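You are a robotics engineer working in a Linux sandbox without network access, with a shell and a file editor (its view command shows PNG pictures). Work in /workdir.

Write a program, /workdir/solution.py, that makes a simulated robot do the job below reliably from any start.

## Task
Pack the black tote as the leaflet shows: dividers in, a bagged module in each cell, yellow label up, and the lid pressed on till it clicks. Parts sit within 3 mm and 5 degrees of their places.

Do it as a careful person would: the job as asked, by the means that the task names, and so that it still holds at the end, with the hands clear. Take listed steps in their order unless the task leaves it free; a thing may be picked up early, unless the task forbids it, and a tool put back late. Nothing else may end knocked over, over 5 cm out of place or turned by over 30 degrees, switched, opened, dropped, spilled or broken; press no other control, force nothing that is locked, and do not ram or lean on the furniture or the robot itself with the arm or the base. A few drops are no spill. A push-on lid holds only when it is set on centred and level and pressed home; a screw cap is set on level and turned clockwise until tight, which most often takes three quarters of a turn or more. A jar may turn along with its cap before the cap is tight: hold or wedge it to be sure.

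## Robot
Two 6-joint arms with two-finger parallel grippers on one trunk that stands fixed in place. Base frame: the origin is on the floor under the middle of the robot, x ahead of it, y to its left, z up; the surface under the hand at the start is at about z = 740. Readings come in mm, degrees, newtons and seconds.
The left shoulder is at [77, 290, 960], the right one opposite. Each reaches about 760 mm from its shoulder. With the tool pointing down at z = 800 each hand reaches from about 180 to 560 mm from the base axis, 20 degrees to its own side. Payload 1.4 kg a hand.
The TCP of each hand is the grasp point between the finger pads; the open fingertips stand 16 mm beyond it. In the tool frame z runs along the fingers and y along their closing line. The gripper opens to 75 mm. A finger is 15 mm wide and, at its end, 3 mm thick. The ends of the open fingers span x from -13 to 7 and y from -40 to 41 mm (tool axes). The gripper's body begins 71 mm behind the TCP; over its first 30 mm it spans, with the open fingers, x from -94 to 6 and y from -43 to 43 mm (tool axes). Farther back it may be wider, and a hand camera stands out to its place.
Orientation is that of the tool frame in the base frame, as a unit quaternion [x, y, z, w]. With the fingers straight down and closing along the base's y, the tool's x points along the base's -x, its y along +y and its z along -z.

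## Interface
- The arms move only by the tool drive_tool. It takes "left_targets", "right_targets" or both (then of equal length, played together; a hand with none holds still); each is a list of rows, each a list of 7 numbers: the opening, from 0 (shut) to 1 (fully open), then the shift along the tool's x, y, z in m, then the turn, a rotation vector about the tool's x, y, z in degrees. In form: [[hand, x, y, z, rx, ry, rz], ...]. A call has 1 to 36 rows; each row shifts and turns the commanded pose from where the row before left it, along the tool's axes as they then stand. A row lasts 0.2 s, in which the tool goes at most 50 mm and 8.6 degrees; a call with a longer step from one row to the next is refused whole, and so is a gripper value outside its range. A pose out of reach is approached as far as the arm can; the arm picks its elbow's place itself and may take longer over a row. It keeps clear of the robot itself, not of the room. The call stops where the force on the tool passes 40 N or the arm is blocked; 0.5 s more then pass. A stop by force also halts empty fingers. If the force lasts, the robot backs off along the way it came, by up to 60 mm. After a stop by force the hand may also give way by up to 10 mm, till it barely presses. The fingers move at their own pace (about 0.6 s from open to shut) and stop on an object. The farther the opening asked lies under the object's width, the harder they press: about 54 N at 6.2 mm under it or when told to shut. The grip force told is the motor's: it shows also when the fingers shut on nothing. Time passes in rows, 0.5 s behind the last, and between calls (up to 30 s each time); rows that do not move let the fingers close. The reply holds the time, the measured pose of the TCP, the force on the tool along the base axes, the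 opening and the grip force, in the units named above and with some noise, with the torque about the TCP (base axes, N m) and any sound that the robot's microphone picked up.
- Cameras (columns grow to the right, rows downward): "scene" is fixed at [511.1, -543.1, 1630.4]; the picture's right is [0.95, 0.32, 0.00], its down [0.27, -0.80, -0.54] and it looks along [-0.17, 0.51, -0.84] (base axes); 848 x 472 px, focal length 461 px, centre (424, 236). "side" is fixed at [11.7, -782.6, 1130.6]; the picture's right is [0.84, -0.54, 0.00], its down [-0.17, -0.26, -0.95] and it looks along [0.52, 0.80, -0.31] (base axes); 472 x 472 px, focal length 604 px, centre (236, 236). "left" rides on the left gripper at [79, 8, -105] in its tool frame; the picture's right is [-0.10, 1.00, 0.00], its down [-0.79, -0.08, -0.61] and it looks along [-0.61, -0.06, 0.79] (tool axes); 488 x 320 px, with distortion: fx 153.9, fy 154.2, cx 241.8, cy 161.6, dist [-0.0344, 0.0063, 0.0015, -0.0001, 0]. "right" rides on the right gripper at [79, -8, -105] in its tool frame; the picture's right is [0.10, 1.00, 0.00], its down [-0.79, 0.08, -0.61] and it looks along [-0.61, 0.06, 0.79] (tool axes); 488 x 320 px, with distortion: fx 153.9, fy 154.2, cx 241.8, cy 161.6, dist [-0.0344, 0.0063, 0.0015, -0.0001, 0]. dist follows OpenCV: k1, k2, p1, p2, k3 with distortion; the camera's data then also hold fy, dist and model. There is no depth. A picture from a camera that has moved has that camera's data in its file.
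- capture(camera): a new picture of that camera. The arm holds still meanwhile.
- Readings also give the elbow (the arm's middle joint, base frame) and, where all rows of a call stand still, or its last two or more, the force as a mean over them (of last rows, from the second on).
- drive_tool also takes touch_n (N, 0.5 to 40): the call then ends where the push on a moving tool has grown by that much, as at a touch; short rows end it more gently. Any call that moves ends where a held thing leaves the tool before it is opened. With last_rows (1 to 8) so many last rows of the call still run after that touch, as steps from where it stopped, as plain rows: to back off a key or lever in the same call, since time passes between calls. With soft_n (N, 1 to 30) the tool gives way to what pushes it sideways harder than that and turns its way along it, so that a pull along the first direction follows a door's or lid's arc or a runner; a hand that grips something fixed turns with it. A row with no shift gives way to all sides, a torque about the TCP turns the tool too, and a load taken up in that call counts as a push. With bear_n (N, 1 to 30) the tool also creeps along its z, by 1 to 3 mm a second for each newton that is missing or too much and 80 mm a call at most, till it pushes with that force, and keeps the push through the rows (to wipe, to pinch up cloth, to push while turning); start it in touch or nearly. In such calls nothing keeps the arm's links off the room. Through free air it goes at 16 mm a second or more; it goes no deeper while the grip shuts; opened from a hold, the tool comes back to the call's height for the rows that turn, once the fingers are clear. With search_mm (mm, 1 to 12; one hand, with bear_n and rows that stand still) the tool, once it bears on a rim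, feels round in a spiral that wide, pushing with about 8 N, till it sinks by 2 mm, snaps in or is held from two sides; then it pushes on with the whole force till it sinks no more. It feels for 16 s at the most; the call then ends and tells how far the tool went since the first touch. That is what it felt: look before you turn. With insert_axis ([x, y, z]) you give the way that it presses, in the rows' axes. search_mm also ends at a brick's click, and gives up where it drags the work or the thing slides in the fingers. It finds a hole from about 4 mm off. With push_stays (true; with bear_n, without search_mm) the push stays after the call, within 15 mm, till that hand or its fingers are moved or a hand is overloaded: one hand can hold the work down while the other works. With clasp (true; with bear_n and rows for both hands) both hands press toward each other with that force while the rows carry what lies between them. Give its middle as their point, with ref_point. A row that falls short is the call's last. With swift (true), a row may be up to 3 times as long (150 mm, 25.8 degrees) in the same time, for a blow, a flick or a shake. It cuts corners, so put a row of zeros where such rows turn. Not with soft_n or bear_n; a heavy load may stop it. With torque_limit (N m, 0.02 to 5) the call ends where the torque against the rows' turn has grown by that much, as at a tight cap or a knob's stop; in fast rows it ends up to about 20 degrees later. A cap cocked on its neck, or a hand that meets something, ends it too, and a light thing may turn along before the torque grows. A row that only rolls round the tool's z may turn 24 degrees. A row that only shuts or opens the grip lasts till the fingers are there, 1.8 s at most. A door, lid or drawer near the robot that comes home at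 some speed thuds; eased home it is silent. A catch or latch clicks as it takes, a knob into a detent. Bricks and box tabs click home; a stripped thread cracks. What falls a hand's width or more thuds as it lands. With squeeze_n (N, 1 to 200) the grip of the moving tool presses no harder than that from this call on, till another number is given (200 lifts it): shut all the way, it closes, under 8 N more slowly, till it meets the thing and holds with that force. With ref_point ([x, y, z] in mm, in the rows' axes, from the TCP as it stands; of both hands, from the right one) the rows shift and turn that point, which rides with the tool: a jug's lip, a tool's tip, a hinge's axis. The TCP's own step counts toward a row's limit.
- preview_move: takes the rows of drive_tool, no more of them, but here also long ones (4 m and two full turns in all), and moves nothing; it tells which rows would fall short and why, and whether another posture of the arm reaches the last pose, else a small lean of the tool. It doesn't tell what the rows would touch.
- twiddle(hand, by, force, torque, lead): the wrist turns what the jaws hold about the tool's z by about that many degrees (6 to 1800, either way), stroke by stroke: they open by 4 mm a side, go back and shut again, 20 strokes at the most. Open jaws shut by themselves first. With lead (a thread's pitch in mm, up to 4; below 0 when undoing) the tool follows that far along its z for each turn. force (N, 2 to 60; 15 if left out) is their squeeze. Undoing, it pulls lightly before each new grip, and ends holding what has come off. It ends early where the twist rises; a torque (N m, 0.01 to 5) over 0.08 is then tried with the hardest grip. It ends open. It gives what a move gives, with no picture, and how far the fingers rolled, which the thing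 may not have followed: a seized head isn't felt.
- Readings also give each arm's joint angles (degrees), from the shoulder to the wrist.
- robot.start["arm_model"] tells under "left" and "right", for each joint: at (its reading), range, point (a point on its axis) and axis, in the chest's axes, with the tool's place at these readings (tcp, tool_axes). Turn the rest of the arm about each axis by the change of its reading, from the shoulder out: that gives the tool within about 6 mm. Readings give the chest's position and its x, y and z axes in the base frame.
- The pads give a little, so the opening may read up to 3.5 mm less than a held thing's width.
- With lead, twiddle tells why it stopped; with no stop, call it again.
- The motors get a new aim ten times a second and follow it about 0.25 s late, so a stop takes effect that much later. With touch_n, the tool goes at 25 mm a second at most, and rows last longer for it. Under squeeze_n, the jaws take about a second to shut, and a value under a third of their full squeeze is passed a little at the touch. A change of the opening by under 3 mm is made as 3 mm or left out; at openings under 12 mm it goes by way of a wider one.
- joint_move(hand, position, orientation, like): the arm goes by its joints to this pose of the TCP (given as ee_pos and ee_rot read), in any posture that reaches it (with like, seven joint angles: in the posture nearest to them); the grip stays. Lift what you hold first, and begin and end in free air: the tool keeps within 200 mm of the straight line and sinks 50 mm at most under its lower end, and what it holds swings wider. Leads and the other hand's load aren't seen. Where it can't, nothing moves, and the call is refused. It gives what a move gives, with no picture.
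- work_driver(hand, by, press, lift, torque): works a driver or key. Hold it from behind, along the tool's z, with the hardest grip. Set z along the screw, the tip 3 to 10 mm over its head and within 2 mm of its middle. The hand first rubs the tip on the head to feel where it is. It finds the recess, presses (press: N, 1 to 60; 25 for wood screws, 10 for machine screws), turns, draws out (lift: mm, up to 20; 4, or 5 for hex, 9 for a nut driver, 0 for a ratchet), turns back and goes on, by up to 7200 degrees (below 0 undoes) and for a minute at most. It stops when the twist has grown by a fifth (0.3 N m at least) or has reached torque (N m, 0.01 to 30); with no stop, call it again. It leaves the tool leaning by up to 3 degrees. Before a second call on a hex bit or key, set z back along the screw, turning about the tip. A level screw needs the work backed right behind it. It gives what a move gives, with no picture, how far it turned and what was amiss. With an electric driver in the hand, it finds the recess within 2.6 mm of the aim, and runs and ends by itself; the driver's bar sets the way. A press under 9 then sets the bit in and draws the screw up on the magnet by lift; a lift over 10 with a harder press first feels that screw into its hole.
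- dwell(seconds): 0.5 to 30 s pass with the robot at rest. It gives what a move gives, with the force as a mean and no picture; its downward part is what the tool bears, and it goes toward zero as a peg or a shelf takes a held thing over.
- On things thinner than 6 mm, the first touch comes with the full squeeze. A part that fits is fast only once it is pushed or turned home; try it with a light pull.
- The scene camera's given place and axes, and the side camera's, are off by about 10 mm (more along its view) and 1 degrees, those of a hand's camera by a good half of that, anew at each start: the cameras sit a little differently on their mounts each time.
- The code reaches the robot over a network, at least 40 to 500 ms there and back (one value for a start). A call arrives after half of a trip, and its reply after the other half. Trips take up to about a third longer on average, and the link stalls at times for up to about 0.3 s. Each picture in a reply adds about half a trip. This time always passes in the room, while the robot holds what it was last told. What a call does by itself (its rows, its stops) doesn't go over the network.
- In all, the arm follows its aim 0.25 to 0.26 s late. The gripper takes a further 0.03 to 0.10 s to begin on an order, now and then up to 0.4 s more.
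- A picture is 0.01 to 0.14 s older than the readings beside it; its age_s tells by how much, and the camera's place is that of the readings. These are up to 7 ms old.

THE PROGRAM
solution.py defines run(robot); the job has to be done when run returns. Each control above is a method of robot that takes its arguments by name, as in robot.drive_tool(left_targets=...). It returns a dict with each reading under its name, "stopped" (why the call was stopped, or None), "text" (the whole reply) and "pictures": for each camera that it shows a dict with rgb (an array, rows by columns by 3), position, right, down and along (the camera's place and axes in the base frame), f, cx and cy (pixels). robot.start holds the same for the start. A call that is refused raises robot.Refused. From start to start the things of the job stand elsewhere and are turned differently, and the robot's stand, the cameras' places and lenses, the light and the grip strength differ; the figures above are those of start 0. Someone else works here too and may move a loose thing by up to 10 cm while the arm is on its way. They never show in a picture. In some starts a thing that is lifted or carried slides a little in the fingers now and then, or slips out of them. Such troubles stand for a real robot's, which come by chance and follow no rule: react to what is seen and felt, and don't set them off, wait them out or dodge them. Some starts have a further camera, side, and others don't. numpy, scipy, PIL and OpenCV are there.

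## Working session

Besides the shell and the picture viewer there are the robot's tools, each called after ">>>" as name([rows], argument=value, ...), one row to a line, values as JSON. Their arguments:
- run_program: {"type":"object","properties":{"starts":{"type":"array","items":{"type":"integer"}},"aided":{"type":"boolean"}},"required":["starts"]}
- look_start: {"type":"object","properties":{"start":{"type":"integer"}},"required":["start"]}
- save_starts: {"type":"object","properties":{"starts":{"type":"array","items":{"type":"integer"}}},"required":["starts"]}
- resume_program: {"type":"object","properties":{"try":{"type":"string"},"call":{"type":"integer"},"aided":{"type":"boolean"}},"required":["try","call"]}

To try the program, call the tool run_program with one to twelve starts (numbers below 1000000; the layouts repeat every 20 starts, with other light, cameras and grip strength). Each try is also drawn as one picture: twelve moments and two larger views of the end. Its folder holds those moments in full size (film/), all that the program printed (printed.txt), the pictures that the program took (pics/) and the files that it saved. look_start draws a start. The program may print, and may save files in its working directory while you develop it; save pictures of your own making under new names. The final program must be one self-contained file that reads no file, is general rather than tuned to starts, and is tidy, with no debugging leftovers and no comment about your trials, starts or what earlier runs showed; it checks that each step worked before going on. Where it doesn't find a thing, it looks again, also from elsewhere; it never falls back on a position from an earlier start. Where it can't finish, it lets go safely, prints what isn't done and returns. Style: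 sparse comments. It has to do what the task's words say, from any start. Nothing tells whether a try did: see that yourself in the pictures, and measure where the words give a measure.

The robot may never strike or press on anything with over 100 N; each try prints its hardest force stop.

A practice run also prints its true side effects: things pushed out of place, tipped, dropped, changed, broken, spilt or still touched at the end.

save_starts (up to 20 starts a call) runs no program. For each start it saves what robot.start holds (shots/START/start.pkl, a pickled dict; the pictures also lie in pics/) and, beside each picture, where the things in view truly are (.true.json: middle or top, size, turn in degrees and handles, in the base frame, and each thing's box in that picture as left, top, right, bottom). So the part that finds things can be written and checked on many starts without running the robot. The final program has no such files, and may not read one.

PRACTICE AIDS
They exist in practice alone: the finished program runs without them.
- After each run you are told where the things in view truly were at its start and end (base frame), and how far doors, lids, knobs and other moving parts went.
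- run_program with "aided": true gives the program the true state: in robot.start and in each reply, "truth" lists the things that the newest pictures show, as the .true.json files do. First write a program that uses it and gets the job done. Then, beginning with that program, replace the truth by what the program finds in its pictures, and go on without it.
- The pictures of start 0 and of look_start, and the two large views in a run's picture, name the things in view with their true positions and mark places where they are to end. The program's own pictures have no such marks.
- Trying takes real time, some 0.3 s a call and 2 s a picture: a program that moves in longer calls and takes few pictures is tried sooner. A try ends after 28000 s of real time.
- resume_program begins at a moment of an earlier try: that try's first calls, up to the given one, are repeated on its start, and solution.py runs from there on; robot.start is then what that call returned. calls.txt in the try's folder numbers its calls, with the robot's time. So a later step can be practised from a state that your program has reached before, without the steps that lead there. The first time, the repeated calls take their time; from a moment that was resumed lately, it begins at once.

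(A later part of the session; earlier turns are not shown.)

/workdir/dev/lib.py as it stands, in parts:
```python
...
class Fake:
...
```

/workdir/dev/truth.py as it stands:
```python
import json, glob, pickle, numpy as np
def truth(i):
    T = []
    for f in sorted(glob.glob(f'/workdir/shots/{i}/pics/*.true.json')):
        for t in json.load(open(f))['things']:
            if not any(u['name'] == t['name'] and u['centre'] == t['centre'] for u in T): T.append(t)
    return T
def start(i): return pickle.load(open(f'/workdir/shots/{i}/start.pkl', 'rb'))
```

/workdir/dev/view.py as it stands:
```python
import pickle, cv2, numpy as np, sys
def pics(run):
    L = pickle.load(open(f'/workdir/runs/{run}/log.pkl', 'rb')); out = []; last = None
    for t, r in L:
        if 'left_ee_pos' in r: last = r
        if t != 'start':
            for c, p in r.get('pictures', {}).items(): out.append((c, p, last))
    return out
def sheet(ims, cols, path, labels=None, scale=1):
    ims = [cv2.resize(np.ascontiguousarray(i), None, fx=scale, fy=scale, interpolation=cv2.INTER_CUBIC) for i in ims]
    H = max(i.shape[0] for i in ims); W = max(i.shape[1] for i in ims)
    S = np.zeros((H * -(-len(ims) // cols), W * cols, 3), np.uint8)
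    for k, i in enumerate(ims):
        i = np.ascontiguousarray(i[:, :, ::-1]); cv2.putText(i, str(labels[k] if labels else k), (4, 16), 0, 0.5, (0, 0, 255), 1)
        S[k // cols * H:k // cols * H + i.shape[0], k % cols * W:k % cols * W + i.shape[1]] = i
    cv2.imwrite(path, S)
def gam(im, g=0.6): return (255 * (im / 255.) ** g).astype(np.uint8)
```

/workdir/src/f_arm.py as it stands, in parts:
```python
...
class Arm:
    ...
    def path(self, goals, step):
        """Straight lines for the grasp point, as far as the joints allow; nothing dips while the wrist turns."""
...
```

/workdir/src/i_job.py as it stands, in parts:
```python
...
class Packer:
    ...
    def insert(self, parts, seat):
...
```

```bash
cd /workdir && cat src/h_planning.py src/i_job.py
```

```text
# ---------------------------------------------------------------- grasps

LEANS = np.array(sorted(np.arange(-40, 40.1, 0.25), key=abs))
TILTS = np.array([turn(x=angle) for angle in LEANS])
FLIPS = (np.eye(4), turn(z=180))
HAND = finger_pair(25) + PALM + CAMERA


def grasp_pose(part, offset, pitch):
    """The tool in a part's frame. Pitch lowers the camera's side."""
    return shift(x=offset, z=part.height - part.depth + 16) @ turn(y=-pitch) @ DOWN


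def leaned(arm, place, grasp, pivot=0.0, margin=1.5):
    """The tool's pose for a part at this place, and the least lean about the part's length that brings it in reach."""
    poses = place @ shift(z=pivot) @ TILTS @ shift(z=-pivot) @ grasp
    room = np.minimum(arm.margin(poses), margin)
    best = room.argmax()
    return poses[best], abs(LEANS[best]) if room[best] == margin else np.inf


@functools.lru_cache(64)
def hand_points(gap):
    solids = finger_pair(gap) + CAMERA + [box((-94, 6), 50, (-101, -68), '')]
    return np.vstack([np.linspace(a, b, int(np.linalg.norm(b - a) / 3) + 2) for solid in solids for a, b in solid.ends])


def clearance(points, things):
    gaps = [points[:, 2].min() - TABLE]
    for thing in things:
        local = apply(inv(thing.T), points)
        gaps += [solid.distance(local).min() for solid in thing.solids if solid.opaque]
    return min(gaps)


# ---------------------------------------------------------------- the job

class Trouble(Exception):
    """Something that another try does not mend."""


def raised(T, z):
    return shift(z=z - T[2, 3]) @ T


class Packer:
    CLEAR = RIM + 18  # a part's underside while it is carried

    def __init__(self, robot):
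        self.robot, self.scene = robot, Scene(robot)
        self.arms, self.watcher = self.scene.arms, None

    def park(self, arm):
        goal = shift(220, 400 * arm.side, 980) @ DOWN
        if np.linalg.norm(arm.T[:3, 3] - goal[:3, 3]) > 40:
            arm.go(goal)
        if arm is self.watcher:
            self.watcher = None

    def look(self, *arms):
        self.views = [arm.picture() for arm in arms if arm]
        found = self.scene.read(self.views)
        trace(self, found)  # dev
        return found

    def viewpoints(self, spot):
        """Hands and poses from which a camera looks down on a spot, the best first."""
        options = []
        for arm, swing in itertools.product(self.arms, (0, 35, -35)):
            heading = np.degrees(np.arctan2(spot[1] - 300 * arm.side, spot[0] - 60)) + swing
            for pitch in range(-8, 40, 4):
                eye = shift(*spot[:2], TABLE + 360) @ turn(z=heading) @ shift(x=-330 * np.tan(np.radians(pitch + 17)))
                goal = eye @ turn(y=-pitch) @ DOWN @ shift(*-arm.mount[:3, 3])
                if arm.margin(goal) > 12 and not arm.held:
                    options.append((pitch + abs(swing) - 0.05 * spot[1] * arm.side, len(options), arm, goal))
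                    break
        return [option[2:] for option in sorted(options)]

    def visit(self, arm, goal):
        self.park(arm.other)
        arm.opening = 0.2
        arm.go(raised(arm.T, max(arm.T[2, 3], 930)), goal)
        self.watcher = None
        return self.look(arm)

    def find(self, base, spot):
        """Searches for a thing that stands on the table: about this spot first, then all over."""
        self.scene.forget(base)
        for k, start in enumerate([spot, spot, (430, 0), (430, 260), (430, -260), (260, 0), (300, 330), (300, -330)]):
            for _ in range(2):
                options = [] if start is None else self.viewpoints(start)
                if options:
                    self.visit(*options[k % 2 % len(options)])
                    start = self.scene.search(self.views[0], base)
                if base in self.scene.known:
                    return
        raise Trouble(f'the {base.name} is not to be seen')

    def survey(self):
        scene = self.scene
        for arm in self.arms:
            views = []
            for x, y, yaw in (260, 200, 0), (230, 300, 35), (300, 230, -25), (220, 330, 10):
                arm.go(shift(x, y * arm.side, 950) @ turn(z=yaw * arm.side) @ turn(y=15) @ DOWN)
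                views.append(arm.picture())
                if len(views) > 1 and arm.find_fingers(views):
                    break
            else:
                raise Trouble(f'the {arm.hand} camera does not show its fingers')
        self.find(scene.nest, (480, -20))
        x, y = scene.nest.T[:2, 3]
        for base, spot in (scene.lid, (x - 180, y - 10)), (scene.bag_holder, (x - 50, y - 280)), (scene.card_holder, (x - 30, y + 270)):
            self.find(base, spot)

    def watch(self, arm, spot, busy):
        """Stands a hand where its camera sees a spot from the robot's side, clear of the other hand's poses."""
        hands = [Thing(solids=HAND, place=T) for T in busy]
        options = []
        for distance, bearing, pitch in itertools.product(range(250, 351, 20), (25, 15, 35, 45), (15, 5, 28, -5)):
            eye = shift(*spot[:2], 960) @ turn(z=-bearing * arm.side) @ shift(x=-distance)
            goal = eye @ turn(z=45 * arm.side) @ turn(y=-pitch) @ DOWN @ shift(*-arm.mount[:3, 3])
            options.append((min(arm.margin(goal), 6) + min(clearance(apply(goal, hand_points(15)), hands), 15), -len(options), goal, (distance, bearing, pitch)))
        arm.opening = 0.2
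        stop = arm.go(max(options)[2])
        log('watch', arm.hand, max(options)[0], max(options)[3], stop)  # dev
        self.watcher = arm

    def walls(self):
        """The leaflet behind the tote and the rack beside the table."""
        leaflet = Solid(np.vstack([corners((110, 400), 330, (0,)), corners((205, 400), 330, (265,))]), '')
        return Thing(solids=[leaflet, box(500, (-700, -510), (0, 900), '')], place=shift(*self.scene.nest.T[:3, 3]))

    def room(self, T, gap, but):
        return clearance(apply(T, hand_points(gap)), [self.walls()] + [thing for thing in self.scene.known if thing is not but])

    def plan(self, parts, seat, lowest):
        """The part, arm, grasp and turn of the seat that need the least lean and touch nothing."""
        options, goal = [], self.scene.tote.T @ seat
        for arm, pitch, offset in itertools.product(self.arms, (-20, -10, 0, 10, 20, 28, 35, 43, 50), parts[0].offsets):
            grasp = grasp_pose(parts[0], offset, pitch)
            ends = [(flip, *leaned(arm, raised(goal, max(RIB_TOP, goal[2, 3])) @ flip, grasp, 0, 3)) for flip in FLIPS]
            for part, first in itertools.product(parts, FLIPS):
                start, lean = leaned(arm, shift(z=10) @ part.T @ first, grasp, part.height / 2, 3)
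                for last, end, tilt in ends:
                    swing = abs(twist(inv(start) @ end)[5])
                    cost = (lean if part in self.scene.modules else 6 * lean) + 4 * tilt + 0.04 * abs(pitch - 10) + 0.02 * abs(offset) + 0.03 * max(swing - 100, 0)
                    cost += 0.15 * max(0, 45 - arm.joints_for(end)[2]) + 0.5 * (part.T[1, 3] * arm.side < 0) + 0.2 * (start[1, 0] * arm.side < 0) + 0.3 * (arm is self.watcher)
                    if np.isfinite(cost):
                        options.append((cost + 0.001 * np.hypot(*(part.T - goal)[:2, 3]), part, arm, first @ grasp, last @ first, (pitch, offset, lean, tilt)))
        for cost, part, arm, grasp, flip, info in sorted(options, key=lambda option: option[0]):
            start = leaned(arm, part.T, grasp, part.height / 2)[0]
            end = leaned(arm, raised(goal, lowest) @ flip, grasp, 20)[0]
            if self.room(start, part.thickness + 21, part) > 2 and self.room(end, part.thickness + 5, part) > 1:
                log('plan', part.name, arm.hand, 'pitch,offset,lean,tilt', info)  # dev
                return part, arm, grasp, seat @ flip
        raise Trouble(f'the {parts[0].name} is out of reach')

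    def pick(self, arm, part, grasp, meanwhile=lambda: None):
        over = lambda z: leaned(arm, part.T @ shift(z=z), grasp, part.height - part.depth)[0]
        arm.opening = (part.thickness + 21) / 75
        arm.go(raised(arm.T, max(arm.T[2, 3], RIM + 45)), raised(over(50), max(over(50)[2, 3], RIM + 45)))
        meanwhile()
        for z, step in ((part.depth + 8, 15), (0, 8)):
            found = self.look(arm)
            log('at part', tuple(found[part]), part.T[:3, 3])  # dev
            if share(found[part]) < 0.4:
                raise Trouble('not seen')
            arm.go(over(z), step=step)
        arm.settle(over(0), 1.3)
        arm.grip(0, squeeze_n=part.squeeze)
        log('gripped', arm.gap, arm.reply[arm.hand + '_finger_force'], arm.force, twist(inv(arm.T) @ over(0)))  # dev
        if abs(arm.gap - part.thickness + 0.7) > 1.5:
            raise Trouble('missed')
        slip = twist(grasp @ inv(arm.T) @ part.T) * [1, 0, 1, 0, 1, 0]
        part.leeway, arm.held = np.array(GRIPPED), part
        self.scene.put(part, arm, inv(grasp) @ pose(slip[:3], slip[3:]), GRIPPED)
        out = part.T @ shift(z=20)
        self.carry(arm, out, raised(out, self.CLEAR), step=20)

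    def aim(self, arm, place, pivot=0):
        return leaned(arm, place, inv(arm.held.place), pivot)[0]

    def carry(self, arm, *places, step=30):
        stop = arm.go(*[self.aim(arm, place) for place in places], step=step)
        if stop or abs(arm.gap - arm.held.thickness + 0.7) > 1.5:
            raise Trouble(f'carry {stop} {arm.gap}')

    def check(self, arm, seat):
        part = arm.held
        found = self.look(arm, self.watcher)
        log('held', tuple(found[part]), tuple(found[self.scene.tote]), 'off', twist(inv(self.scene.tote.T @ seat) @ part.T))  # dev
        if share(found[part]) < 0.4 or share(found[self.scene.tote]) < 0.5 and part is not self.scene.lid:
            raise Trouble('not seen in hand')

    def steer(self, arm, seat, z):
        """The tool's pose with the held part straight above its seat."""
        return self.aim(arm, raised(self.scene.tote.T @ seat, z), max(0, CARD_TOP - z) / 2)

    def centre(self, arm, seat, within=0.8, tries=5, z=None):
        """Brings the held part straight above its seat, and to this height if one is given."""
        part, gain = arm.held, (0.6, 0.6, 0 if z is None else 0.5)
        for _ in range(tries):
            miss = twist(inv(part.T) @ self.steer(arm, seat, z or part.T[2, 3]) @ part.place)
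            log('  cen', miss)  # dev
            if np.linalg.norm(miss * [1, 1, 0.4, 0.3, 0.3, part.length / 115]) < within:
                return True
            arm.go(self.steer(arm, seat, z or part.T[2, 3] - arm.behind), rest=2, gain=gain)
        return False

    def lower(self, arm, seat, z, stride=6):
        """Lowers the held part step by step, steering it. Tells whether it got there."""
        part = arm.held
        while part.T[2, 3] > z + 1.5:
            aim = part.T[2, 3] - arm.behind - np.clip(part.T[2, 3] - z, 2, stride)
            stop = arm.go(self.steer(arm, seat, aim), step=stride / 2 + 1, gain=(0.35, 0.35, 0))
            log('  low', twist(inv(self.scene.tote.T @ seat) @ part.T), arm.force, arm.behind)  # dev
            if stop or arm.behind > 16:
                arm.go(arm.T, gain=(0, 0, 0))
                return False
        return True

    def fetch(self, arm, part, grasp, seat):
        """Brings a part over its seat, in view of the other hand."""
        goal = self.scene.tote.T @ seat
        busy = [leaned(arm, raised(goal, z), grasp)[0] for z in (self.CLEAR, RIB_TOP, goal[2, 3])]
        own_side = (part.T - goal)[1, 3] * arm.side > 150
        if self.watcher is arm:
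            self.park(arm.other)
            self.park(arm)
        if not own_side or self.watcher is None:
            self.park(arm.other)
        self.pick(arm, part, grasp, lambda: own_side and self.watch(arm.other, goal[:3, 3], busy))
        self.carry(arm, raised(goal, self.CLEAR))
        if not own_side:
            self.watch(arm.other, goal[:3, 3], busy)

    def insert(self, parts, seat):
        scene = self.scene
        part, arm, grasp, seat = self.plan(parts, seat, FLOOR + (27 if parts[0] in scene.modules else 2))
        self.fetch(arm, part, grasp, seat)
        for _ in range(4):
            self.check(arm, seat)
            self.lower(arm, seat, RIM + 4, 8)
            self.centre(arm, seat)
            self.check(arm, seat)
            self.centre(arm, seat)
            if self.lower(arm, seat, CARD_TOP - 12):
                break
            log('BLOCKED')  # dev
            self.carry(arm, raised(part.T, RIM + 8))
        else:
            raise Trouble('blocked')
        self.check(arm, seat)
        gap = part.thickness + (4 if part in scene.modules else 8)
        end = next(z for z in np.arange(FLOOR, RIM) if self.room(self.steer(arm, seat, z - 3), gap + 3, part) > 0.5)
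        down = self.lower(arm, seat, end + 1)
        if part in scene.modules:
            self.centre(arm, seat, 0.8, 8, end + 1)
        log('release', down, end, twist(inv(scene.tote.T @ seat) @ part.T), arm.force, self.room(arm.T, gap, part))  # dev
        arm.grip(gap)
        log('opened', arm.gap, twist(inv(scene.tote.T @ seat) @ part.T))  # dev
        if arm.gap < gap - 1.2:
            arm.grip(gap - 3.1)
        grasp, arm.held = inv(part.place), None
        held = part.T
        scene.seat(part, seat)
        arm.go(leaned(arm, shift(z=25) @ held, grasp, part.height)[0], step=12)
        arm.opening = 0.6 if self.room(arm.T, 45, None) > 3 else arm.opening
        arm.go(leaned(arm, raised(held, max(RIM - 15, held[2, 3] + 28)), grasp, part.height)[0], step=20)
        found = self.look(arm, self.watcher)
        log('PLACED', part.name, tuple(found[part]), twist(inv(seat) @ part.place))  # dev
        if share(found[scene.tote]) < 0.4:
            raise Trouble('tote')

    def close(self):
        scene, lid = self.scene, self.scene.lid
        for arm in self.arms:
            self.park(arm)
        part, arm, grasp, seat = self.plan([lid], shift(z=62), RIM - 9)
        self.fetch(arm, lid, grasp, seat)
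        self.check(arm, seat)
        self.lower(arm, seat, RIM + 5, 6)
        self.centre(arm, seat, 0.6)
        self.check(arm, seat)
        self.centre(arm, seat, 0.6)
        self.lower(arm, seat, RIM - 12, 4)
        self.check(arm, seat)
        arm.clicked, rest = False, arm.T
        for depth in range(12, 100, 6):
            stop = arm.go(shift(z=-depth) @ rest, step=6, gain=(0, 0, 0))
            log('press', stop, twist(inv(scene.tote.T @ seat) @ lid.T), arm.force)  # dev
            if stop or arm.force[2] > 32 or arm.clicked:
                break
        arm.go(shift(z=-3) @ rest, step=10)
        arm.grip(30)
        arm.held = None
        scene.seat(lid, seat)
        arm.go(shift(z=45) @ rest, step=20)
        found = self.look(arm, self.watcher)
        log('LID', arm.clicked, tuple(found[lid]), twist(inv(seat) @ lid.place))  # dev
        for arm in self.arms:
            self.park(arm)

    def pack(self):
        scene, floor = self.scene, shift(z=FLOOR - TABLE)
        steps = [([scene.short], floor @ turn(z=90))] + [(scene.longs, floor @ shift(y=y)) for y in (-31, 0, 31)]
        steps += [(scene.modules, floor @ shift(x, y)) for x in (43.8, -43.8) for y in (-46, -15.5, 15.5, 46)]
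        if not scene.known:
            self.survey()
        for parts, seat in steps[len(scene.contents(scene.tote)):]:
            self.insert([part for part in parts if part.parent is not scene.tote], seat)
            snapshot(self)  # dev
        self.close()
```

```bash
cd /workdir && cat dev/rec.py dev/m_try.py dev/lib.py dev/needs.py dev/replay.py dev/show.py dev/err.py dev/track.py dev/mods.py dev/drops.py dev/events.py
```

```text
class Recorder:
    def __init__(self, robot):
        self.robot, self.start, self.Refused = robot, robot.start, robot.Refused
        self.log, self.base = [('start', robot.start)], 0

    def __getattr__(self, name):
        def call(**kw):
            reply = getattr(self.robot, name)(**kw)
            self.log.append(((name, kw), reply))
            if name != 'capture':
                extra = [l for l in reply['text'].split('\n') if not l.startswith(('t:', 'left_', 'right_', 'chest', 'stops so far')) and 'joints allow' not in l]
                if extra: log('   TEXT', len(self.log) - 1, ' | '.join(extra)[:300])
            return reply
        return call

    def save(self):
        import pickle
        pickle.dump(self.log, open('log.pkl', 'wb'))
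        pickle.dump(TRACE, open('trace.pkl', 'wb'))
        open('log.txt', 'w').write('\n'.join(LINES) + '\n')


LINES, TRACE = [], []


def log(*a):
    f = lambda x: '[' + ' '.join('%.1f' % v for v in x) + ']' if isinstance(x, np.ndarray) else '%.2f' % x if isinstance(x, (float, np.floating)) else '(' + ','.join(f(v) for v in x) + ')' if isinstance(x, tuple) else str(x)
    LINES.append('p%d ' % (len(TRACE) - 1) + ' '.join(f(x) for x in a))


def trace(job, found):
    sc = job.scene
    for k, view in enumerate(job.views):
        arm = view.camera.parent
        TRACE.append(dict(call=len(job.robot.log) - len(job.views) + k, hand=arm.hand,
                          arms={a.hand: (a.camera.place, a.offsets.place, a.sag.place, a.shoulder.place, a.slack.copy()) for a in sc.arms},
                          things=[(sc.all.index(t), t.T, getattr(t.parent, 'hand', None), tuple(map(int, found[t]))) for t in sc.known]))


SNAPS = {}


def registry(sc):
    return sc.all + [x for a in sc.arms for x in (a, a.shoulder, a.offsets, a.sag, a.camera)] + [None]


def snapshot(job):
    import pickle
    sc = job.scene; R = registry(sc)
    reply = job.robot.dwell(seconds=0.5)
    for a in sc.arms: a.note(reply)
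    n = job.robot.base + len(job.robot.log) - 1
    SNAPS[n] = dict(things={i: (x.place, R.index(x.parent) if hasattr(x, 'parent') else None, getattr(x, 'leeway', None)) for i, x in enumerate(R) if hasattr(x, 'place')},
                    members=[R.index(m) for m in sc.belief.members], cov=sc.belief.cov.copy(), watcher=R.index(job.watcher), t=reply['t'],
                    arms=[(a.opening, R.index(a.held), a.slack.copy(), a.aimed) for a in sc.arms])
    log('SNAP', n, reply['t'])
    pickle.dump(SNAPS, open('snaps.pkl', 'wb'))


def resumed(robot, run):
    """A Packer in the state that an earlier try had at this moment."""
    import pickle
    now = robot.start
    n, S = min(pickle.load(open(f'/workdir/runs/{run}/snaps.pkl', 'rb')).items(), key=lambda kv: abs(kv[1]['t'] - now['t']))
    robot.start = pickle.load(open(f'/workdir/runs/{run}/log.pkl', 'rb'))[0][1]
    robot.log = [('start', robot.start), (('dwell', {}), now)]; robot.base = n - 1
    job = Packer(robot); sc = job.scene; R = registry(sc)
    for a in sc.arms: a.note(now)
    for i, (place, parent, leeway) in S['things'].items():
        R[i].place = place
        if parent is not None: R[i].parent, R[i].leeway = R[parent], leeway
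    sc.belief.members, sc.belief.cov, job.watcher = [R[i] for i in S['members']], S['cov'], R[S['watcher']]
    for a, (o, h, s, aimed) in zip(sc.arms, S['arms']): a.opening, a.held, a.slack, a.solved, a.aimed = o, R[h], s, None, aimed
    return job


def run(robot):
    robot = Recorder(robot)
    job = resumed(robot, open('/workdir/tmp/from').read().strip()) if robot.start['t'] > 1 else Packer(robot)
    try:
        job.pack()
    except Exception as e:
        import traceback
        print(repr(e)[:200]); log(traceback.format_exc()[-900:])
        robot.dwell(seconds=1); job.look(*job.arms); robot.capture(camera='scene')
    robot.save()
import sys, pickle, glob
sys.path.insert(0, '/workdir/dev')
import numpy as np
np.set_printoptions(precision=2, suppress=True, linewidth=200)
for _f in sorted(glob.glob('/workdir/src/*.py')):
    exec(compile(open(_f).read(), _f, 'exec'))
from view import pics, sheet, gam
from truth import truth, start
def cam_pose(p): 
    R = np.array([p['right'], p['down'], p['along']]).T; u, _, v = np.linalg.svd(R)
    return pose(p['position'], u @ v)
def read_pose(r, h): return pose(r[h + '_ee_pos'], Rotation.from_quat(r[h + '_ee_rot']).as_matrix())
def draw(view, things, S=3, allthings=None, crop=None, g=0.6, wire=False):
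    im = cv2.resize(gam(view.rgb.clip(0, 255), g), None, fx=S, fy=S, interpolation=cv2.INTER_CUBIC)
    px = lambda uv: tuple(int(round(((x + .5) * S - .5) * 8)) for x in uv)
    cs, _ = cv2.findContours(cv2.resize((view.hidden[False] > 0).astype(np.uint8), None, fx=S, fy=S, interpolation=cv2.INTER_NEAREST), cv2.RETR_LIST, cv2.CHAIN_APPROX_SIMPLE)
    cv2.drawContours(im, cs, -1, (255, 128, 0), 1)
    for t in things:
        if wire:
            for s in t.solids:
                for a, b in s.ends:
                    L = apply(inv(view.T) @ t.T, np.linspace(a, b, 12))
                    L = L[L[:, 2] > 5]
                    uv = view.pixels(L).clip(-2000, 2000)
                    for u, v in zip(uv, uv[1:]): cv2.line(im, px(u), px(v), (255, 0, 255), 1, cv2.LINE_AA, 3)
        else:
            P, N, C = outline(view, t, allthings or things)
            U = view.project(apply(t.T, P)); o, w = find_edges(view, t, U, N, C, 2)
            for uv, ok in zip(U, (w > 0.3) & (abs(o) < 1.2)): cv2.circle(im, px(uv), 3 * S, (0, 255, 255) if ok else (255, 0, 0), -1, cv2.LINE_AA, 3)
    if crop: im = im[crop[1] * S:crop[3] * S, crop[0] * S:crop[2] * S]
    return im

def log(*a): print(*[round(x, 2) if isinstance(x, float) else x for x in a])
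class Fake:
    def __init__(s, run):
        s.L = pickle.load(open(f'/workdir/runs/{run}/log.pkl', 'rb')); s.start = s.L[0][1]
    def capture(s, camera): return s.now
    def shots(s, sc):
        for t, r in s.L[1:]:
            if 'left_ee_pos' in r:
                for a in sc.arms: a.note(r)
            elif r.get('pictures'):
                s.now = r; yield [a for a in sc.arms if a.hand in r['pictures']][0]

def find_run(key): return key if glob.glob(f'/workdir/runs/{key}') else sorted(glob.glob(f'/workdir/runs/{key}*'))[0].split('/')[-1]
def set_arm(x, s):
    x.camera.place, x.offsets.place, x.sag.place = s[:3]
    x.shoulder.place, x.slack = s[3:] if len(s) > 3 else (x.nominal, np.zeros(6))
    x.solved = None
def restore(F, t):
    """scene, arm, view and things of a traced look"""
    sc = Scene(F); arm = [x for x in sc.arms if x.hand == t['hand']][0]
    last = [r for n, r in F.L[:t['call']] if 'left_ee_pos' in r][-1]
    for x in sc.arms:
        x.note(last); set_arm(x, t['arms'][x.hand])
    F.now = F.L[t['call']][1]; arm.picture()
    for k, T, c, f in t['things']:
        th = sc.all[k]; a = [x for x in sc.arms if x.hand == c]
        if a: sc.put(th, a[0], inv(a[0].T) @ T, np.ones(6)); a[0].held = th
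        else: sc.put(th, None, T, th.leeway)
    return sc, arm, arm.picture()
import sys; sys.path.insert(0,'/workdir/dev')
from lib import *
TOTES=[(480,-20),(430,-120),(480,30),(430,-70),(480,-20),(480,-120),(530,30),(430,-20),(530,30),(530,30),(480,30),(430,-20),(430,80),(480,30),(530,-120),(480,-20),(430,80),(580,-70),(480,-20),(480,80)]
def scene(s):
    class R: start=start(s)
    job=Packer(R); sc=job.scene; tr=truth(s); g=lambda n:[x for x in tr if n in x['name']]
    at=lambda x:shift(*x['centre'][:2],740)@turn(z=x['yaw'])
    sc.put(sc.nest,None,shift(*TOTES[s%20],740)@turn(z=90),np.ones(6))
    if g('divider holder'):
        T=at(g('divider holder')[0])
        if g('short') and apply(inv(T),g('short')[0]['centre'])[1]>0: T=T@turn(z=180)
    else:
        L=g('long divider'); T=at(g('short')[0]); 
        if apply(inv(T),L[0]['centre'])[1]<0: T=T@turn(z=180)
        T=T@shift(y=54)
    sc.put(sc.card_holder,None,T,np.ones(6))
    M=g('bagged'); c=g('bag holder')[0]['centre'] if g('bag holder') else np.mean([m['centre'] for m in M],0)
    sc.put(sc.bag_holder,None,shift(*c[:2],740)@turn(z=M[0]['yaw']),np.ones(6))
    sc.put(sc.lid,None,at(g('lid')[0]) if g('lid') else shift(*(sc.nest.T[:2,3]-[180,0]),740)@turn(z=90),np.ones(6))
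    for t in sc.all:
        if t not in sc.known: sc.belief.add(t,np.ones(6))
    return job
if __name__=='__main__':
  for s in range(20):
    job=scene(s); sc=job.scene; floor=shift(z=7)
    def best(part,T,lowest,arm,pivot):
        o=[]
        for pitch,off,flip in itertools.product((-20,0,20,35,45,55),part.offsets,FLIPS):
            E,l=leaned(arm,shift(z=lowest-T[2,3])@T@flip,grasp_pose(part,off,pitch),pivot,3)
            o.append((l+0.01*abs(pitch),l,pitch,off,E))
        for _,l,p,off,E in sorted(o,key=lambda x:x[0]):
            if l<90 and job.room(E,part.thickness+6,part)>1: return l
        return 99
    f=lambda part,T,z,pv:'%2.0f/%-2.0f'%tuple(best(part,T,z,a,pv) for a in sc.arms)
    print('%2d'%s,sc.nest.T[:2,3].astype(int),'pick',*[f(p,p.T,750,26) for p in [sc.short,sc.longs[2]]],'far mod',f(sc.modules[0],max(sc.modules,key=lambda m:np.hypot(m.T[0,3]-60,m.T[1,3]+300)).T,750,29),
      '| seat S',f(sc.short,sc.tote.T@floor@turn(z=90),750,20),'L',*[f(sc.longs[0],sc.tote.T@floor@shift(y=y),750,20) for y in (-31,0,31)],
      'M',*[f(sc.modules[0],sc.tote.T@floor@shift(x,y),775,20) for x,y in ((44,-46),(44,-15),(-44,-46))],'lid',f(sc.lid,sc.tote.T,802,0))
"""Replays the looks of a run through the present src (estimation only)."""
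import os; os.environ['OMP_NUM_THREADS'] = os.environ['OPENBLAS_NUM_THREADS'] = '1'
import sys; sys.path.insert(0, '/workdir/dev')
import lib
from lib import *
lib.log = lambda *a: None
NAMES = lambda k: {1: ('black tote', 37), 2: ('lid', 18.5), 4: ('short divider', 26)}.get(k, ('long divider', 26) if 4 < k < 8 else ('bagged module', 29) if k > 8 else None)
def terr(k, T, tr):
    n, h = NAMES(k); c = apply(T, [0, 0, h]); cand = [x for x in tr if n in x['name'] and 'holder' not in x['name']]
    if not cand: return np.full(3, np.nan)
    x = min(cand, key=lambda x: np.linalg.norm(x['centre'] - c)); d = c - x['centre']
    return d if np.linalg.norm(d) < 16 else np.full(3, np.nan)
def replay(key, setup=None, upto=9999):
    run = find_run(key); F = Fake(run); TR = pickle.load(open(f'/workdir/runs/{run}/trace.pkl', 'rb'))
    by = {t['call']: (i, t) for i, t in enumerate(TR)}
    sc = Scene(F); views = []; seen = {}; fresh = None
    if setup: setup(sc)
    for n, (c, r) in enumerate(F.L):
        if n == 0: continue
        if 'left_ee_pos' in r:
            for a in sc.arms:
                if a.hand + '_targets' in c[1] or c[1].get('hand') == a.hand: a.note(r)
            continue
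        if c[0] != 'capture' or c[1]['camera'] not in SIDE: continue
        arm = [a for a in sc.arms if a.hand == c[1]['camera']][0]; F.now = r
        if n not in by:
            if not sc.known:
                seen.setdefault(arm.hand, []).append(arm.picture())
                if len(seen[arm.hand]) > 1: arm.find_fingers(seen[arm.hand])
            continue
        i, t = by[n]
        if i > upto: return
        if not views:
            arm.picture()
            for k, T, hand, f in t['things']:
                th = sc.all[k]; a = [x for x in sc.arms if x.hand == hand]
                if a and th.parent is not a[0]:
                    old = Arm.__new__(Arm); old.__dict__.update(a[0].__dict__); old.offsets, old.sag, old.shoulder, old.camera = Offsets(), Thing(), Thing(), Thing(); set_arm(old, t['arms'][hand])
                    sc.lodge(th, a[0], inv(old.T) @ T, (2, 0.1, 2, 0.3, 2, 0.3)); a[0].held = th
                elif not a and isinstance(th.parent, Arm):
                    th.parent.held = None; tote = [x[1] for x in t['things'] if x[0] == 1][0]
                    p = inv(tote) @ T
                    seat = shift(0 if k < 8 else 43.5 * np.sign(p[0, 3]), 31 * round(p[1, 3] / 31) if k < 8 else 31 * np.floor(p[1, 3] / 31) + 15.5, 7 if k > 2 else 62) @ turn(z=90 * round(yaw_of(p) / 90))
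                    sc.lodge(th, sc.tote, seat, th.play); fresh = th
                elif th not in sc.known:
                    if th.parent is None:
                        if th is sc.nest and T[1, 0] < 0: T = T @ turn(z=180)
                        sc.put(th, None, T, [5, 5, 0, 0, 0, 1.5])
                    else: sc.belief.add(th, 0.7 * th.leeway)
        views.append(arm.picture())
        if n + 1 in by and F.L[n + 1][0][1]['camera'] != arm.hand: continue
        found = sc.read(views)
        if fresh: found = sc.landed(views, fresh); fresh = None
        if i + 1 < len(TR):
            for k, T, hand, f in TR[i + 1]['things']:
                if sc.all[k] in sc.colours and sc.all[k] not in sc.known: sc.search(views[0], sc.all[k])
        yield i, sc, views, found, r.get('truth', []) + F.L[n - len(views) + 1][1].get('truth', [])
        views = []
if __name__ == '__main__':
    for key in sys.argv[1:]:
        R = []
        for i, sc, views, found, tr in replay(key):
            for a in sc.arms:
                if a.held and found[sc.tote][1] > 50:
                    k = sc.all.index(a.held); e, et = terr(k, a.held.T, tr), terr(1, sc.tote.T, tr)
                    R.append([k, *(e - et)]); print(i, a.held.name[:6], 'rel', (e - et).round(1), 'tote', et.round(1), *found[a.held], *found[sc.tote])
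        R = np.array(R)
        for nm, m in (('cards', (R[:, 0] > 3) & (R[:, 0] < 8)), ('modules', R[:, 0] > 8)): print(nm, np.nanmean(R[m, 1:], 0), np.nanstd(R[m, 1:], 0))
        for k, th in enumerate(sc.all):
            if k > 3 and th.parent is sc.tote: print(th.name, th.place[:3, 3], terr(k, th.T, tr) - terr(1, sc.tote.T, tr))
"""show.py run out.png idx [idx...] [-w] [-s S] [-c x0,y0,x1,y1] [-n cols] [-r]: overlays of traced looks"""
import sys; sys.path.insert(0, '/workdir/dev')
from lib import *
import argparse
ap = argparse.ArgumentParser(); ap.add_argument('run'); ap.add_argument('out'); ap.add_argument('idx', type=int, nargs='+')
ap.add_argument('-w', action='store_true'); ap.add_argument('-r', action='store_true'); ap.add_argument('-s', type=int, default=2); ap.add_argument('-c'); ap.add_argument('-n', type=int, default=2)
a = ap.parse_args()
run = find_run(a.run)
F = Fake(run); TR = pickle.load(open(f'/workdir/runs/{run}/trace.pkl', 'rb'))
ims = []
for i in a.idx:
    sc, arm, v = restore(F, TR[i]); things = sc.known
    crop = a.c and [int(x) for x in a.c.split(',')]
    ims.append(draw(v, [] if a.r else things + [arm.fingers], a.s, crop=crop, wire=a.w))
sheet(ims, a.n, a.out, a.idx)
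"""err.py run [from to]: estimate minus truth of the held part and the tote at each look (aided runs)"""
import sys; sys.path.insert(0,'/workdir/dev')
from lib import *
run = find_run(sys.argv[1])
F = Fake(run); TR = pickle.load(open(f'/workdir/runs/{run}/trace.pkl','rb'))
lo, hi = (int(sys.argv[2]), int(sys.argv[3])) if len(sys.argv) > 2 else (0, len(TR))
def name(k): return {1:('black tote',37),2:('lid',18.5),4:('short divider',26)}.get(k, ('long divider',26) if 4<k<8 else ('bagged module',29) if k>8 else None)
def err(k,T,tr):
    n,h = name(k); c = apply(T,[0,0,h]); cand=[x for x in tr if n in x['name'] and 'holder' not in x['name']]
    if not cand: return None
    x=min(cand,key=lambda x:np.linalg.norm(x['centre']-c))
    return '%s d=%s yaw %.0f tilt est %.0f true %d'%(n[:6], (c-x['centre']).round(1), (yaw_of(T)-x['yaw']+90)%180-90, np.degrees(np.arccos(min(1,T[2,2]))), x.get('tilt',0))
for i in range(lo,min(hi+1,len(TR))):
    t=TR[i]; tr=F.L[t['call']][1].get('truth',[])
    out=[]
    for k,T,c,f in t['things']:
        if c: out.append('HELD %s %s'%(err(k,T,tr),f))
    for k,T,c,f in t['things']:
        if k==1 and out: out.append(str(err(k,T,tr))[6:30])
    if out: print(i,t['hand'][0],' | '.join(out))
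"""track.py run from to names...: true centres of named things at each call (aided runs), with the moving arm's state"""
import sys; sys.path.insert(0,'/workdir/dev')
from lib import *
F=Fake(find_run(sys.argv[1])); lo,hi=int(sys.argv[2]),int(sys.argv[3])
for n in range(lo,min(hi+1,len(F.L))):
    k,r=F.L[n]
    if 'left_ee_pos' not in r: continue
    h=[h for h in SIDE if h+'_targets' in k[1]]
    if not h: print(n,k[0]); continue
    h=h[0]; T=read_pose(r,h); out=[]
    for nm in sys.argv[4:]:
        c=[x for x in r.get('truth',[]) if nm in x['name'] and ('holder' in nm or 'holder' not in x['name'])]
        if c: x=min(c,key=lambda x:np.linalg.norm(x['centre']-T[:3,3])); out.append('%s %d,%d,%d y%d t%d'%(nm[:4],*x['centre'],x['yaw'],x.get('tilt',0)))
    print(n,h[0],len(k[1][h+'_targets']),'t%.0f'%r['t'],T[:3,3].round().astype(int),'gap',r[h+'_finger_gap'],r[h+'_finger_force'],'F',r[h+'_force'],'el',r[h+'_joint angles'][3],'|',' | '.join(out))
"""mods.py runs: history of the true places of things in the tote, in the tote's frame"""
import sys; sys.path.insert(0,'/workdir/dev')
from lib import *
for key in sys.argv[1:]:
    run=key.split('/')[-1]; F=Fake(run); tote=None; H={}
    for n,(c,r) in enumerate(F.L):
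        tr=r.get('truth',[])
        for x in tr:
            if 'black tote' in x['name']: tote=np.array(x['centre'])
        for x in tr:
            if 'module' in x['name'] and tote is not None:
                d=np.array(x['centre'])-tote
                if abs(d[0])<60 and abs(d[1])<90 and d[2]<0.5:
                    k=(int(np.floor(d[0]/31)),int(np.sign(d[1]))); e=(d[0]-(k[0]+.5)*31, d[1]-43.5*k[1], x['yaw']%180-90)
                    h=H.setdefault(k,[])
                    if not h or np.abs(np.subtract(e,h[-1][1])).max()>1.6: h.append((n,e))
    print(run,' | '.join('%d,%d:'%k+' '.join('%s%+.1f,%+.1f%s'%('@%d '%n if len(h)>1 else '',e[0],e[1],' %+d°'%e[2] if abs(e[2])>1 else '') for n,e in h) for k,h in H.items()))
"""drops.py runs: for each module (lengthwise, lateral; base axes y, x): true offset before opening, after, and the estimates"""
import sys; sys.path.insert(0,'/workdir/dev')
from lib import *
rows=[]
for key in [a for a in sys.argv[1:] if a!='-v']:
    run=key.split('/')[-1]; F=Fake(run); TR=pickle.load(open(f'/workdir/runs/{run}/trace.pkl','rb'))
    tote=None; prev=None
    for i,(a,b) in enumerate(zip(TR,TR[1:])):
        held=[x for x in a['things'] if x[2] and x[0]>8]
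        if not held or any(x[2] for x in b['things']): continue
        k=held[0][0]; hand=held[0][2]
        def true(n):
            tr=F.L[n][1].get('truth',[]); T=[x for x in b['things'] if x[0]==k][0][1]
            m=[x for x in tr if 'module' in x['name']]; t=[x for x in tr if 'black tote' in x['name']]
            if not m or not t: return None
            x=min(m,key=lambda x:np.linalg.norm((x['centre']-T[:3,3])[:2])); return np.r_[np.array(x['centre'])-t[0]['centre'],x.get('tilt',0)]
        def est(t):
            g=lambda k:[x for x in t['things'] if x[0]==k][0]
            tt=g(1)[1]; d=apply(inv(tt)@g(k)[1],[0,0,29]); s=np.sign(tt[1,0]); return np.array([-s*d[1],s*d[0]]),g(k)[3]
        opens=[n for n in range(a['call'],b['call']) if F.L[n][0][0]=='drive_tool' and F.L[n][0][1].get(hand+'_targets',[[0]])[0][0]>0.1]
        if not opens or true(opens[0]-1) is None or true(opens[0]+1) is None or true(a['call']) is None and true(a['call']-1) is None: continue
        t0=true(a['call']) if true(a['call']) is not None else true(a['call']-1)
        t1,t2=true(opens[0]-1),true(opens[0]+1); seat=np.array([(np.floor(t2[0]/31)+.5)*31,43.5*np.sign(t2[1])])
        j=i+2 if i+2<len(TR) and TR[i+2]['call']==b['call']+1 else i+1
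        e=est(TR[j]); sg=np.sign(seat)
        row=np.r_[est(a)[0]-t0[:2],t1[:2]-seat,t2[:2]-t1[:2],t2[:2]-seat,e[0]-t2[:2],t1[2]+1,abs(seat[0])>20]; rows.append(np.r_[row[:10]*np.tile(sg,5),row[10:]])
        if '-v' in sys.argv or np.linalg.norm(row[6:8])>2.6: print(run[4:],i,hand[0],seat,'esterr',row[:2].round(1),'at release',row[2:4],'h',row[10],'tilt',t1[3],'drop',row[4:6],'end',row[6:8],'end esterr',row[8:10].round(1),e[1])
R=np.array(rows)
for nm,m in (('inner',R[:,11]==0),('outer',R[:,11]==1)):
    print(nm,m.sum(),'(outward +) esterr, at release, drop, end, end esterr\n mean',R[m,:11].mean(0),'\n std ',R[m,:11].std(0))
"""events.py runs: true jumps of things far from both hands; accepted slides"""
import sys; sys.path.insert(0,'/workdir/dev')
from lib import *
for key in sys.argv[1:]:
    run=key.split('/')[-1]; F=Fake(run); last={}
    for n,(c,r) in enumerate(F.L):
        for x in r.get('truth',[]):
            if any(k in x['name'] for k in ('holder','lid','black tote')):
                p=np.array(x['centre'])
                if x['name'] in last and np.linalg.norm(p-last[x['name']])>4 and abs(p[2]-last[x['name']][2])<2 and p[2]<790: print(run,n,x['name'],last[x['name']],p)
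                last[x['name']]=p
    out=[]
    for l in open(f'/workdir/runs/{run}/log.txt'):
        m=re.match(r'p(\d+) slid\? \[(.*)\] \((\d+),(\d+)\) \((\d+),(\d+)\)',l)
        if m:
            d=np.array(m[2].split(),float); a,b=int(m[3])/max(12,int(m[4])),int(m[5])/max(12,int(m[6]))
            if b>a+0.12 and np.abs(d).max()>3: out.append('p%s %.0f,%.0f,%.0f° %.2f>%.2f'%(m[1],d[0],d[2],d[4],a,b))
    if out: print(run,'slides:',' | '.join(out))
```

```bash
cd /workdir && ls runs | tail -20 && ls runs/016_start168 && cat runs/016_start168/log.txt | tail -30; cat shots/0/pics/000_scene.true.json | head -60
```

```text
012_start0
013_start0
013_start1
013_start11
013_start17
014_start11
015_start21
015_start31
016_start104
016_start125
016_start146
016_start168
016_start189
016_start210
016_start232
016_start254
016_start279
016_start41
016_start62
016_start83
calls.txt
film
film.png
log.pkl
log.txt
pics
printed.txt
snaps.pkl
solution.py
trace.pkl
p101   low [0.4 -0.5 23.9 -0.0 -0.2 0.0] [1.2 0.0 0.9] 4.03
p101   low [0.3 -0.1 19.4 -0.0 -0.2 0.1] [5.1 2.6 -0.2] 4.82
p101   cen [-0.3 0.1 -0.4 0.0 0.2 -0.1]
p101 release True 765.00 [0.3 -0.1 19.4 -0.0 -0.2 0.1] [5.1 2.6 -0.2] 4.96
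p101 opened 25.40 [-0.3 -1.5 17.0 -0.3 -0.1 0.1]
p103 PLACED module (26,49) [-0.5 0.1 -0.0 -0.0 -0.0 -0.1]
p103 SNAP 475 666.90
p103 plan module right pitch,offset,lean,tilt (28,0,0.75,0.00)
p103 watch left 21 (250,25,15) False
p104 at part (72,78) [572.9 -176.6 744.8]
p105 at part (67,76) [573.1 -176.4 744.8]
p105 gripped 20.50 33.90 [-2.4 -0.3 0.1] [2.0 0.6 2.9 -0.3 -0.0 0.0]
p105    TEXT 488 stopped in row 6 (right hand): the held thing left the tool; the commanded pose is now the measured one
p105 pack
    self.insert([part for part in parts if part.parent is not scene.tote], seat)
    ~~~~~~~~~~~^^^^^^^^^^^^^^^^^^^^^^^^^^^^^^^^^^^^^^^^^^^^^^^^^^^^^^^^^^^^^^^^^
  File "solution.py", line 1126, in insert
    self.fetch(arm, part, grasp, seat)
    ~~~~~~~~~~^^^^^^^^^^^^^^^^^^^^^^^^
  File "solution.py", line 1118, in fetch
    self.pick(arm, part, grasp, lambda: own_side and self.watch(arm.other, goal[:3, 3], busy))
    ~~~~~~~~~^^^^^^^^^^^^^^^^^^^^^^^^^^^^^^^^^^^^^^^^^^^^^^^^^^^^^^^^^^^^^^^^^^^^^^^^^^^^^^^^^
  File "solution.py", line 1064, in pick
    self.carry(arm, out, raised(out, self.CLEAR), step=20)
    ~~~~~~~~~~^^^^^^^^^^^^^^^^^^^^^^^^^^^^^^^^^^^^^^^^^^^^
  File "solution.py", line 1072, in carry
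    raise Trouble(f'carry {stop} {arm.gap}')
<run_path>.Trouble: carry stopped in row 6 (right hand): the held thing left the tool; the commanded pose is now the measured one 0.0

p105 slid? [-19.0 0.0 3.6 -0.0 2.3 -0.0] (0,124) (2,124)
{"time_s": 0.0, "things": [{"name": "short divider", "centre": [426.0, 283.0, 772.0], "size": [119.0, 3.0, 52.0], "yaw": -126.0, "tilt": 4, "foot_top_z": [746.0, 798.0], "box": [481, 141, 519, 176]}, {"name": "long divider", "centre": [458.0, 261.0, 772.0], "size": [177.0, 3.0, 52.0], "yaw": -126.0, "tilt": 3, "foot_top_z": [746.0, 798.0], "box": [481, 146, 539, 190]}, {"name": "long divider", "centre": [487.0, 240.0, 772.0], "size": [177.0, 3.0, 52.0], "yaw": -126.0, "tilt": 3, "foot_top_z": [746.0, 798.0], "box": [491, 154, 549, 199]}, {"name": "long divider", "centre": [516.0, 219.0, 772.0], "size": [177.0, 3.0, 52.0], "yaw": -126.0, "tilt": 3, "foot_top_z": [746.0, 798.0], "box": [500, 164, 560, 209]}, {"name": "bagged module", "centre": [334.0, -283.0, 774.0], "size": [78.0, 21.0, 58.0], "yaw": -73.0, "tilt": 0, "foot_top_z": [745.0, 803.0], "box": [371, 328, 388, 377]}, {"name": "bagged module", "centre": [386.0, -267.0, 774.0], "size": [78.0, 21.0, 58.0], "yaw": -73.0, "tilt": 0, "foot_top_z": [745.0, 803.0], "box": [401, 330, 415, 378]}, {"name": "bagged module", "centre": [437.0, -252.0, 774.0], "size": [78.0, 21.0, 58.0], "yaw": -73.0, "tilt": 0, "foot_top_z": [745.0, 803.0], "box": [430, 331, 442, 379]}, {"name": "bagged module", "centre": [489.0, -236.0, 774.0], "size": [78.0, 21.0, 58.0], "yaw": -73.0, "tilt": 0, "foot_top_z": [745.0, 803.0], "box": [458, 332, 471, 380]}, {"name": "bagged module", "centre": [365.0, -383.0, 774.0], "size": [78.0, 21.0, 58.0], "yaw": -73.0, "tilt": 0, "foot_top_z": [745.0, 803.0], "box": [365,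 383, 383, 435]}, {"name": "bagged module", "centre": [416.0, -367.0, 774.0], "size": [78.0, 21.0, 58.0], "yaw": -73.0, "tilt": 0, "foot_top_z": [745.0, 803.0], "box": [396, 384, 412, 436]}, {"name": "bagged module", "centre": [468.0, -351.0, 774.0], "size": [78.0, 21.0, 58.0], "yaw": -73.0, "tilt": 0, "foot_top_z": [745.0, 803.0], "box": [428, 386, 441, 437]}, {"name": "bagged module", "centre": [519.0, -335.0, 774.0], "size": [78.0, 21.0, 58.0], "yaw": -73.0, "tilt": 0, "foot_top_z": [745.0, 803.0], "box": [458, 387, 472, 439]}, {"name": "blue lid", "centre": [301.0, -58.0, 758.0], "size": [192.0, 134.0, 37.0], "yaw": -95.0, "tilt": 0, "foot_top_z": [740.0, 777.0], "box": [359, 220, 450, 308]}, {"name": "divider holder", "centre": [471.0, 251.0, 751.0], "size": [140.0, 148.0, 22.0], "yaw": -126.0, "tilt": 0, "foot_top_z": [740.0, 762.0], "box": [473, 153, 553, 212]}, {"name": "black tote", "centre": [480.0, -20.0, 777.0], "size": [185.0, 127.0, 68.0], "yaw": -90.0, "tilt": 0, "foot_top_z": [743.0, 811.0], "box": [448, 213, 530, 314]}, {"name": "bag holder", "centre": [427.0, -309.0, 747.0], "size": [204.0, 204.0, 15.0], "yaw": -73.0, "tilt": 0, "foot_top_z": [740.0, 755.0], "box": [362, 333, 475, 447]}]}
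```

View /workdir/start0/pics/000_scene.png

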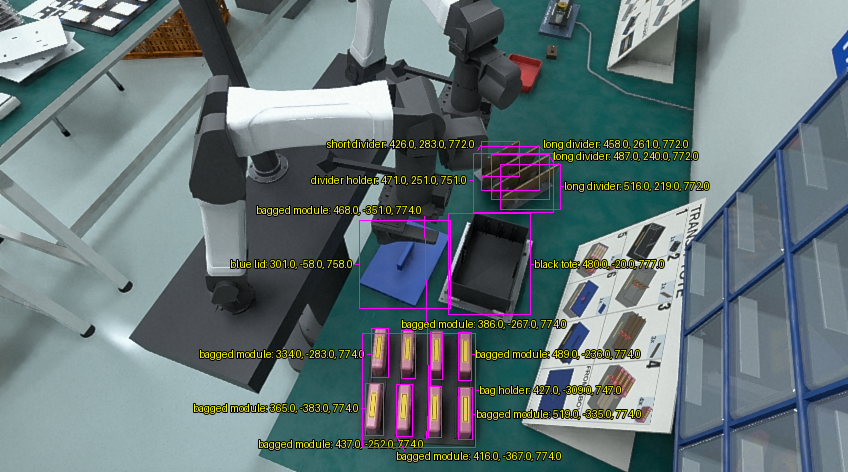

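```bash
cd /workdir && python3 dev/track.py 016_start168 484 490 module; python3 - <<'E'
import sys; sys.path.insert(0,'/workdir/dev')
from lib import *
F=Fake('016_start168')
for n in (487,488):
    c,r=F.L[n]; print(c[0], np.array(c[1]['right_targets']).round(3)[:, :4] if 'right_targets' in c[1] else '')
print(F.L[488][1]['text'])
print([ (x['name'],x['centre'],x.get('tilt')) for x in F.L[489][1]['truth'] if 'module' in x['name']])
E
```

```text
484 r 1 t678 [ 578 -176  794] gap 42.2 0.1 F [-5.6, -1.0, 0.2] el 34.3 | modu 578,-180,774 y-80 t0
485 r 1 t678 [ 582 -175  800] gap 42.2 0.1 F [7.8, 1.5, -0.8] el 34.4 | modu 578,-180,774 y-80 t0
486 r 1 t679 [ 582 -174  801] gap 42.2 0.0 F [-0.7, 0.4, 0.1] el 34.7 | modu 578,-180,774 y-80 t0
487 r 2 t681 [ 582 -174  805] gap 20.5 33.9 F [-2.4, -0.3, 0.1] el 33.3 | modu 579,-178,775 y-80 t1
488 r 7 t683 [ 580 -173  860] gap 0.0 13.9 F [-7.6, -1.5, -1.3] el 33.3 | modu 547,-174,765 y-81 t90
489 dwell
drive_tool [[0. 0. 0. 0.]
 [0. 0. 0. 0.]]
drive_tool [[ 0.   -0.01 -0.   -0.01]
 [ 0.   -0.01 -0.   -0.01]
 [ 0.   -0.01 -0.   -0.01]
 [ 0.   -0.01 -0.   -0.01]
 [ 0.   -0.01 -0.   -0.01]
 [ 0.   -0.01 -0.   -0.01]
 [ 0.    0.    0.    0.  ]]
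t: 683.0
left_ee_pos: [388.3, 114.9, 879.0]
left_ee_rot: [-0.182, 0.971, 0.003, 0.158]
left_force: [-0.2, 0.6, 0.4]
left_wrist_torque: [0.01, 0.0, -0.05]
left_finger_gap: 14.3
left_finger_force: 0.1
left_joint angles: [29.6, 19.8, 0.0, 103.9, 42.5, 101.9, 49.4]
left_elbow: [154.8, 246.0, 1207.9]
right_ee_pos: [580.3, -173.4, 859.8]
right_ee_rot: [0.748, -0.617, -0.148, -0.192]
right_force: [-7.6, -1.5, -1.3]
right_wrist_torque: [0.03, -0.05, 0.0]
right_finger_gap: 0.0
right_finger_force: 13.9
right_joint angles: [9.7, 64.4, 0.0, 33.3, 76.3, 62.6, -89.8]
right_elbow: [314.1, -257.0, 1074.0]
right joints allow a turn about the tool's z of: [10.0, -20.0]
chest position: [-0.2, 0.0, 960.0]
chest axes: [[1.0, 0.0, 0.0], [0.0, 1.0, 0.0], [0.0, 0.0, 1.0]]
stopped in row 6 (right hand): the held thing left the tool; the commanded pose is now the measured one
[('bagged module', [576.0, 72.0, 776.0], 0), ('bagged module', [546.0, -14.0, 776.0], 0), ('bagged module', [483.0, 75.0, 776.0], 0), ('bagged module', [547.0, -174.0, 765.0], 90), ('bagged module', [547.0, 74.0, 776.0], 0), ('bagged module', [576.0, -12.0, 776.0], 0), ('bagged module', [516.0, 76.0, 776.0], 0), ('bagged module', [596.0, -282.0, 774.0], 0)]
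```

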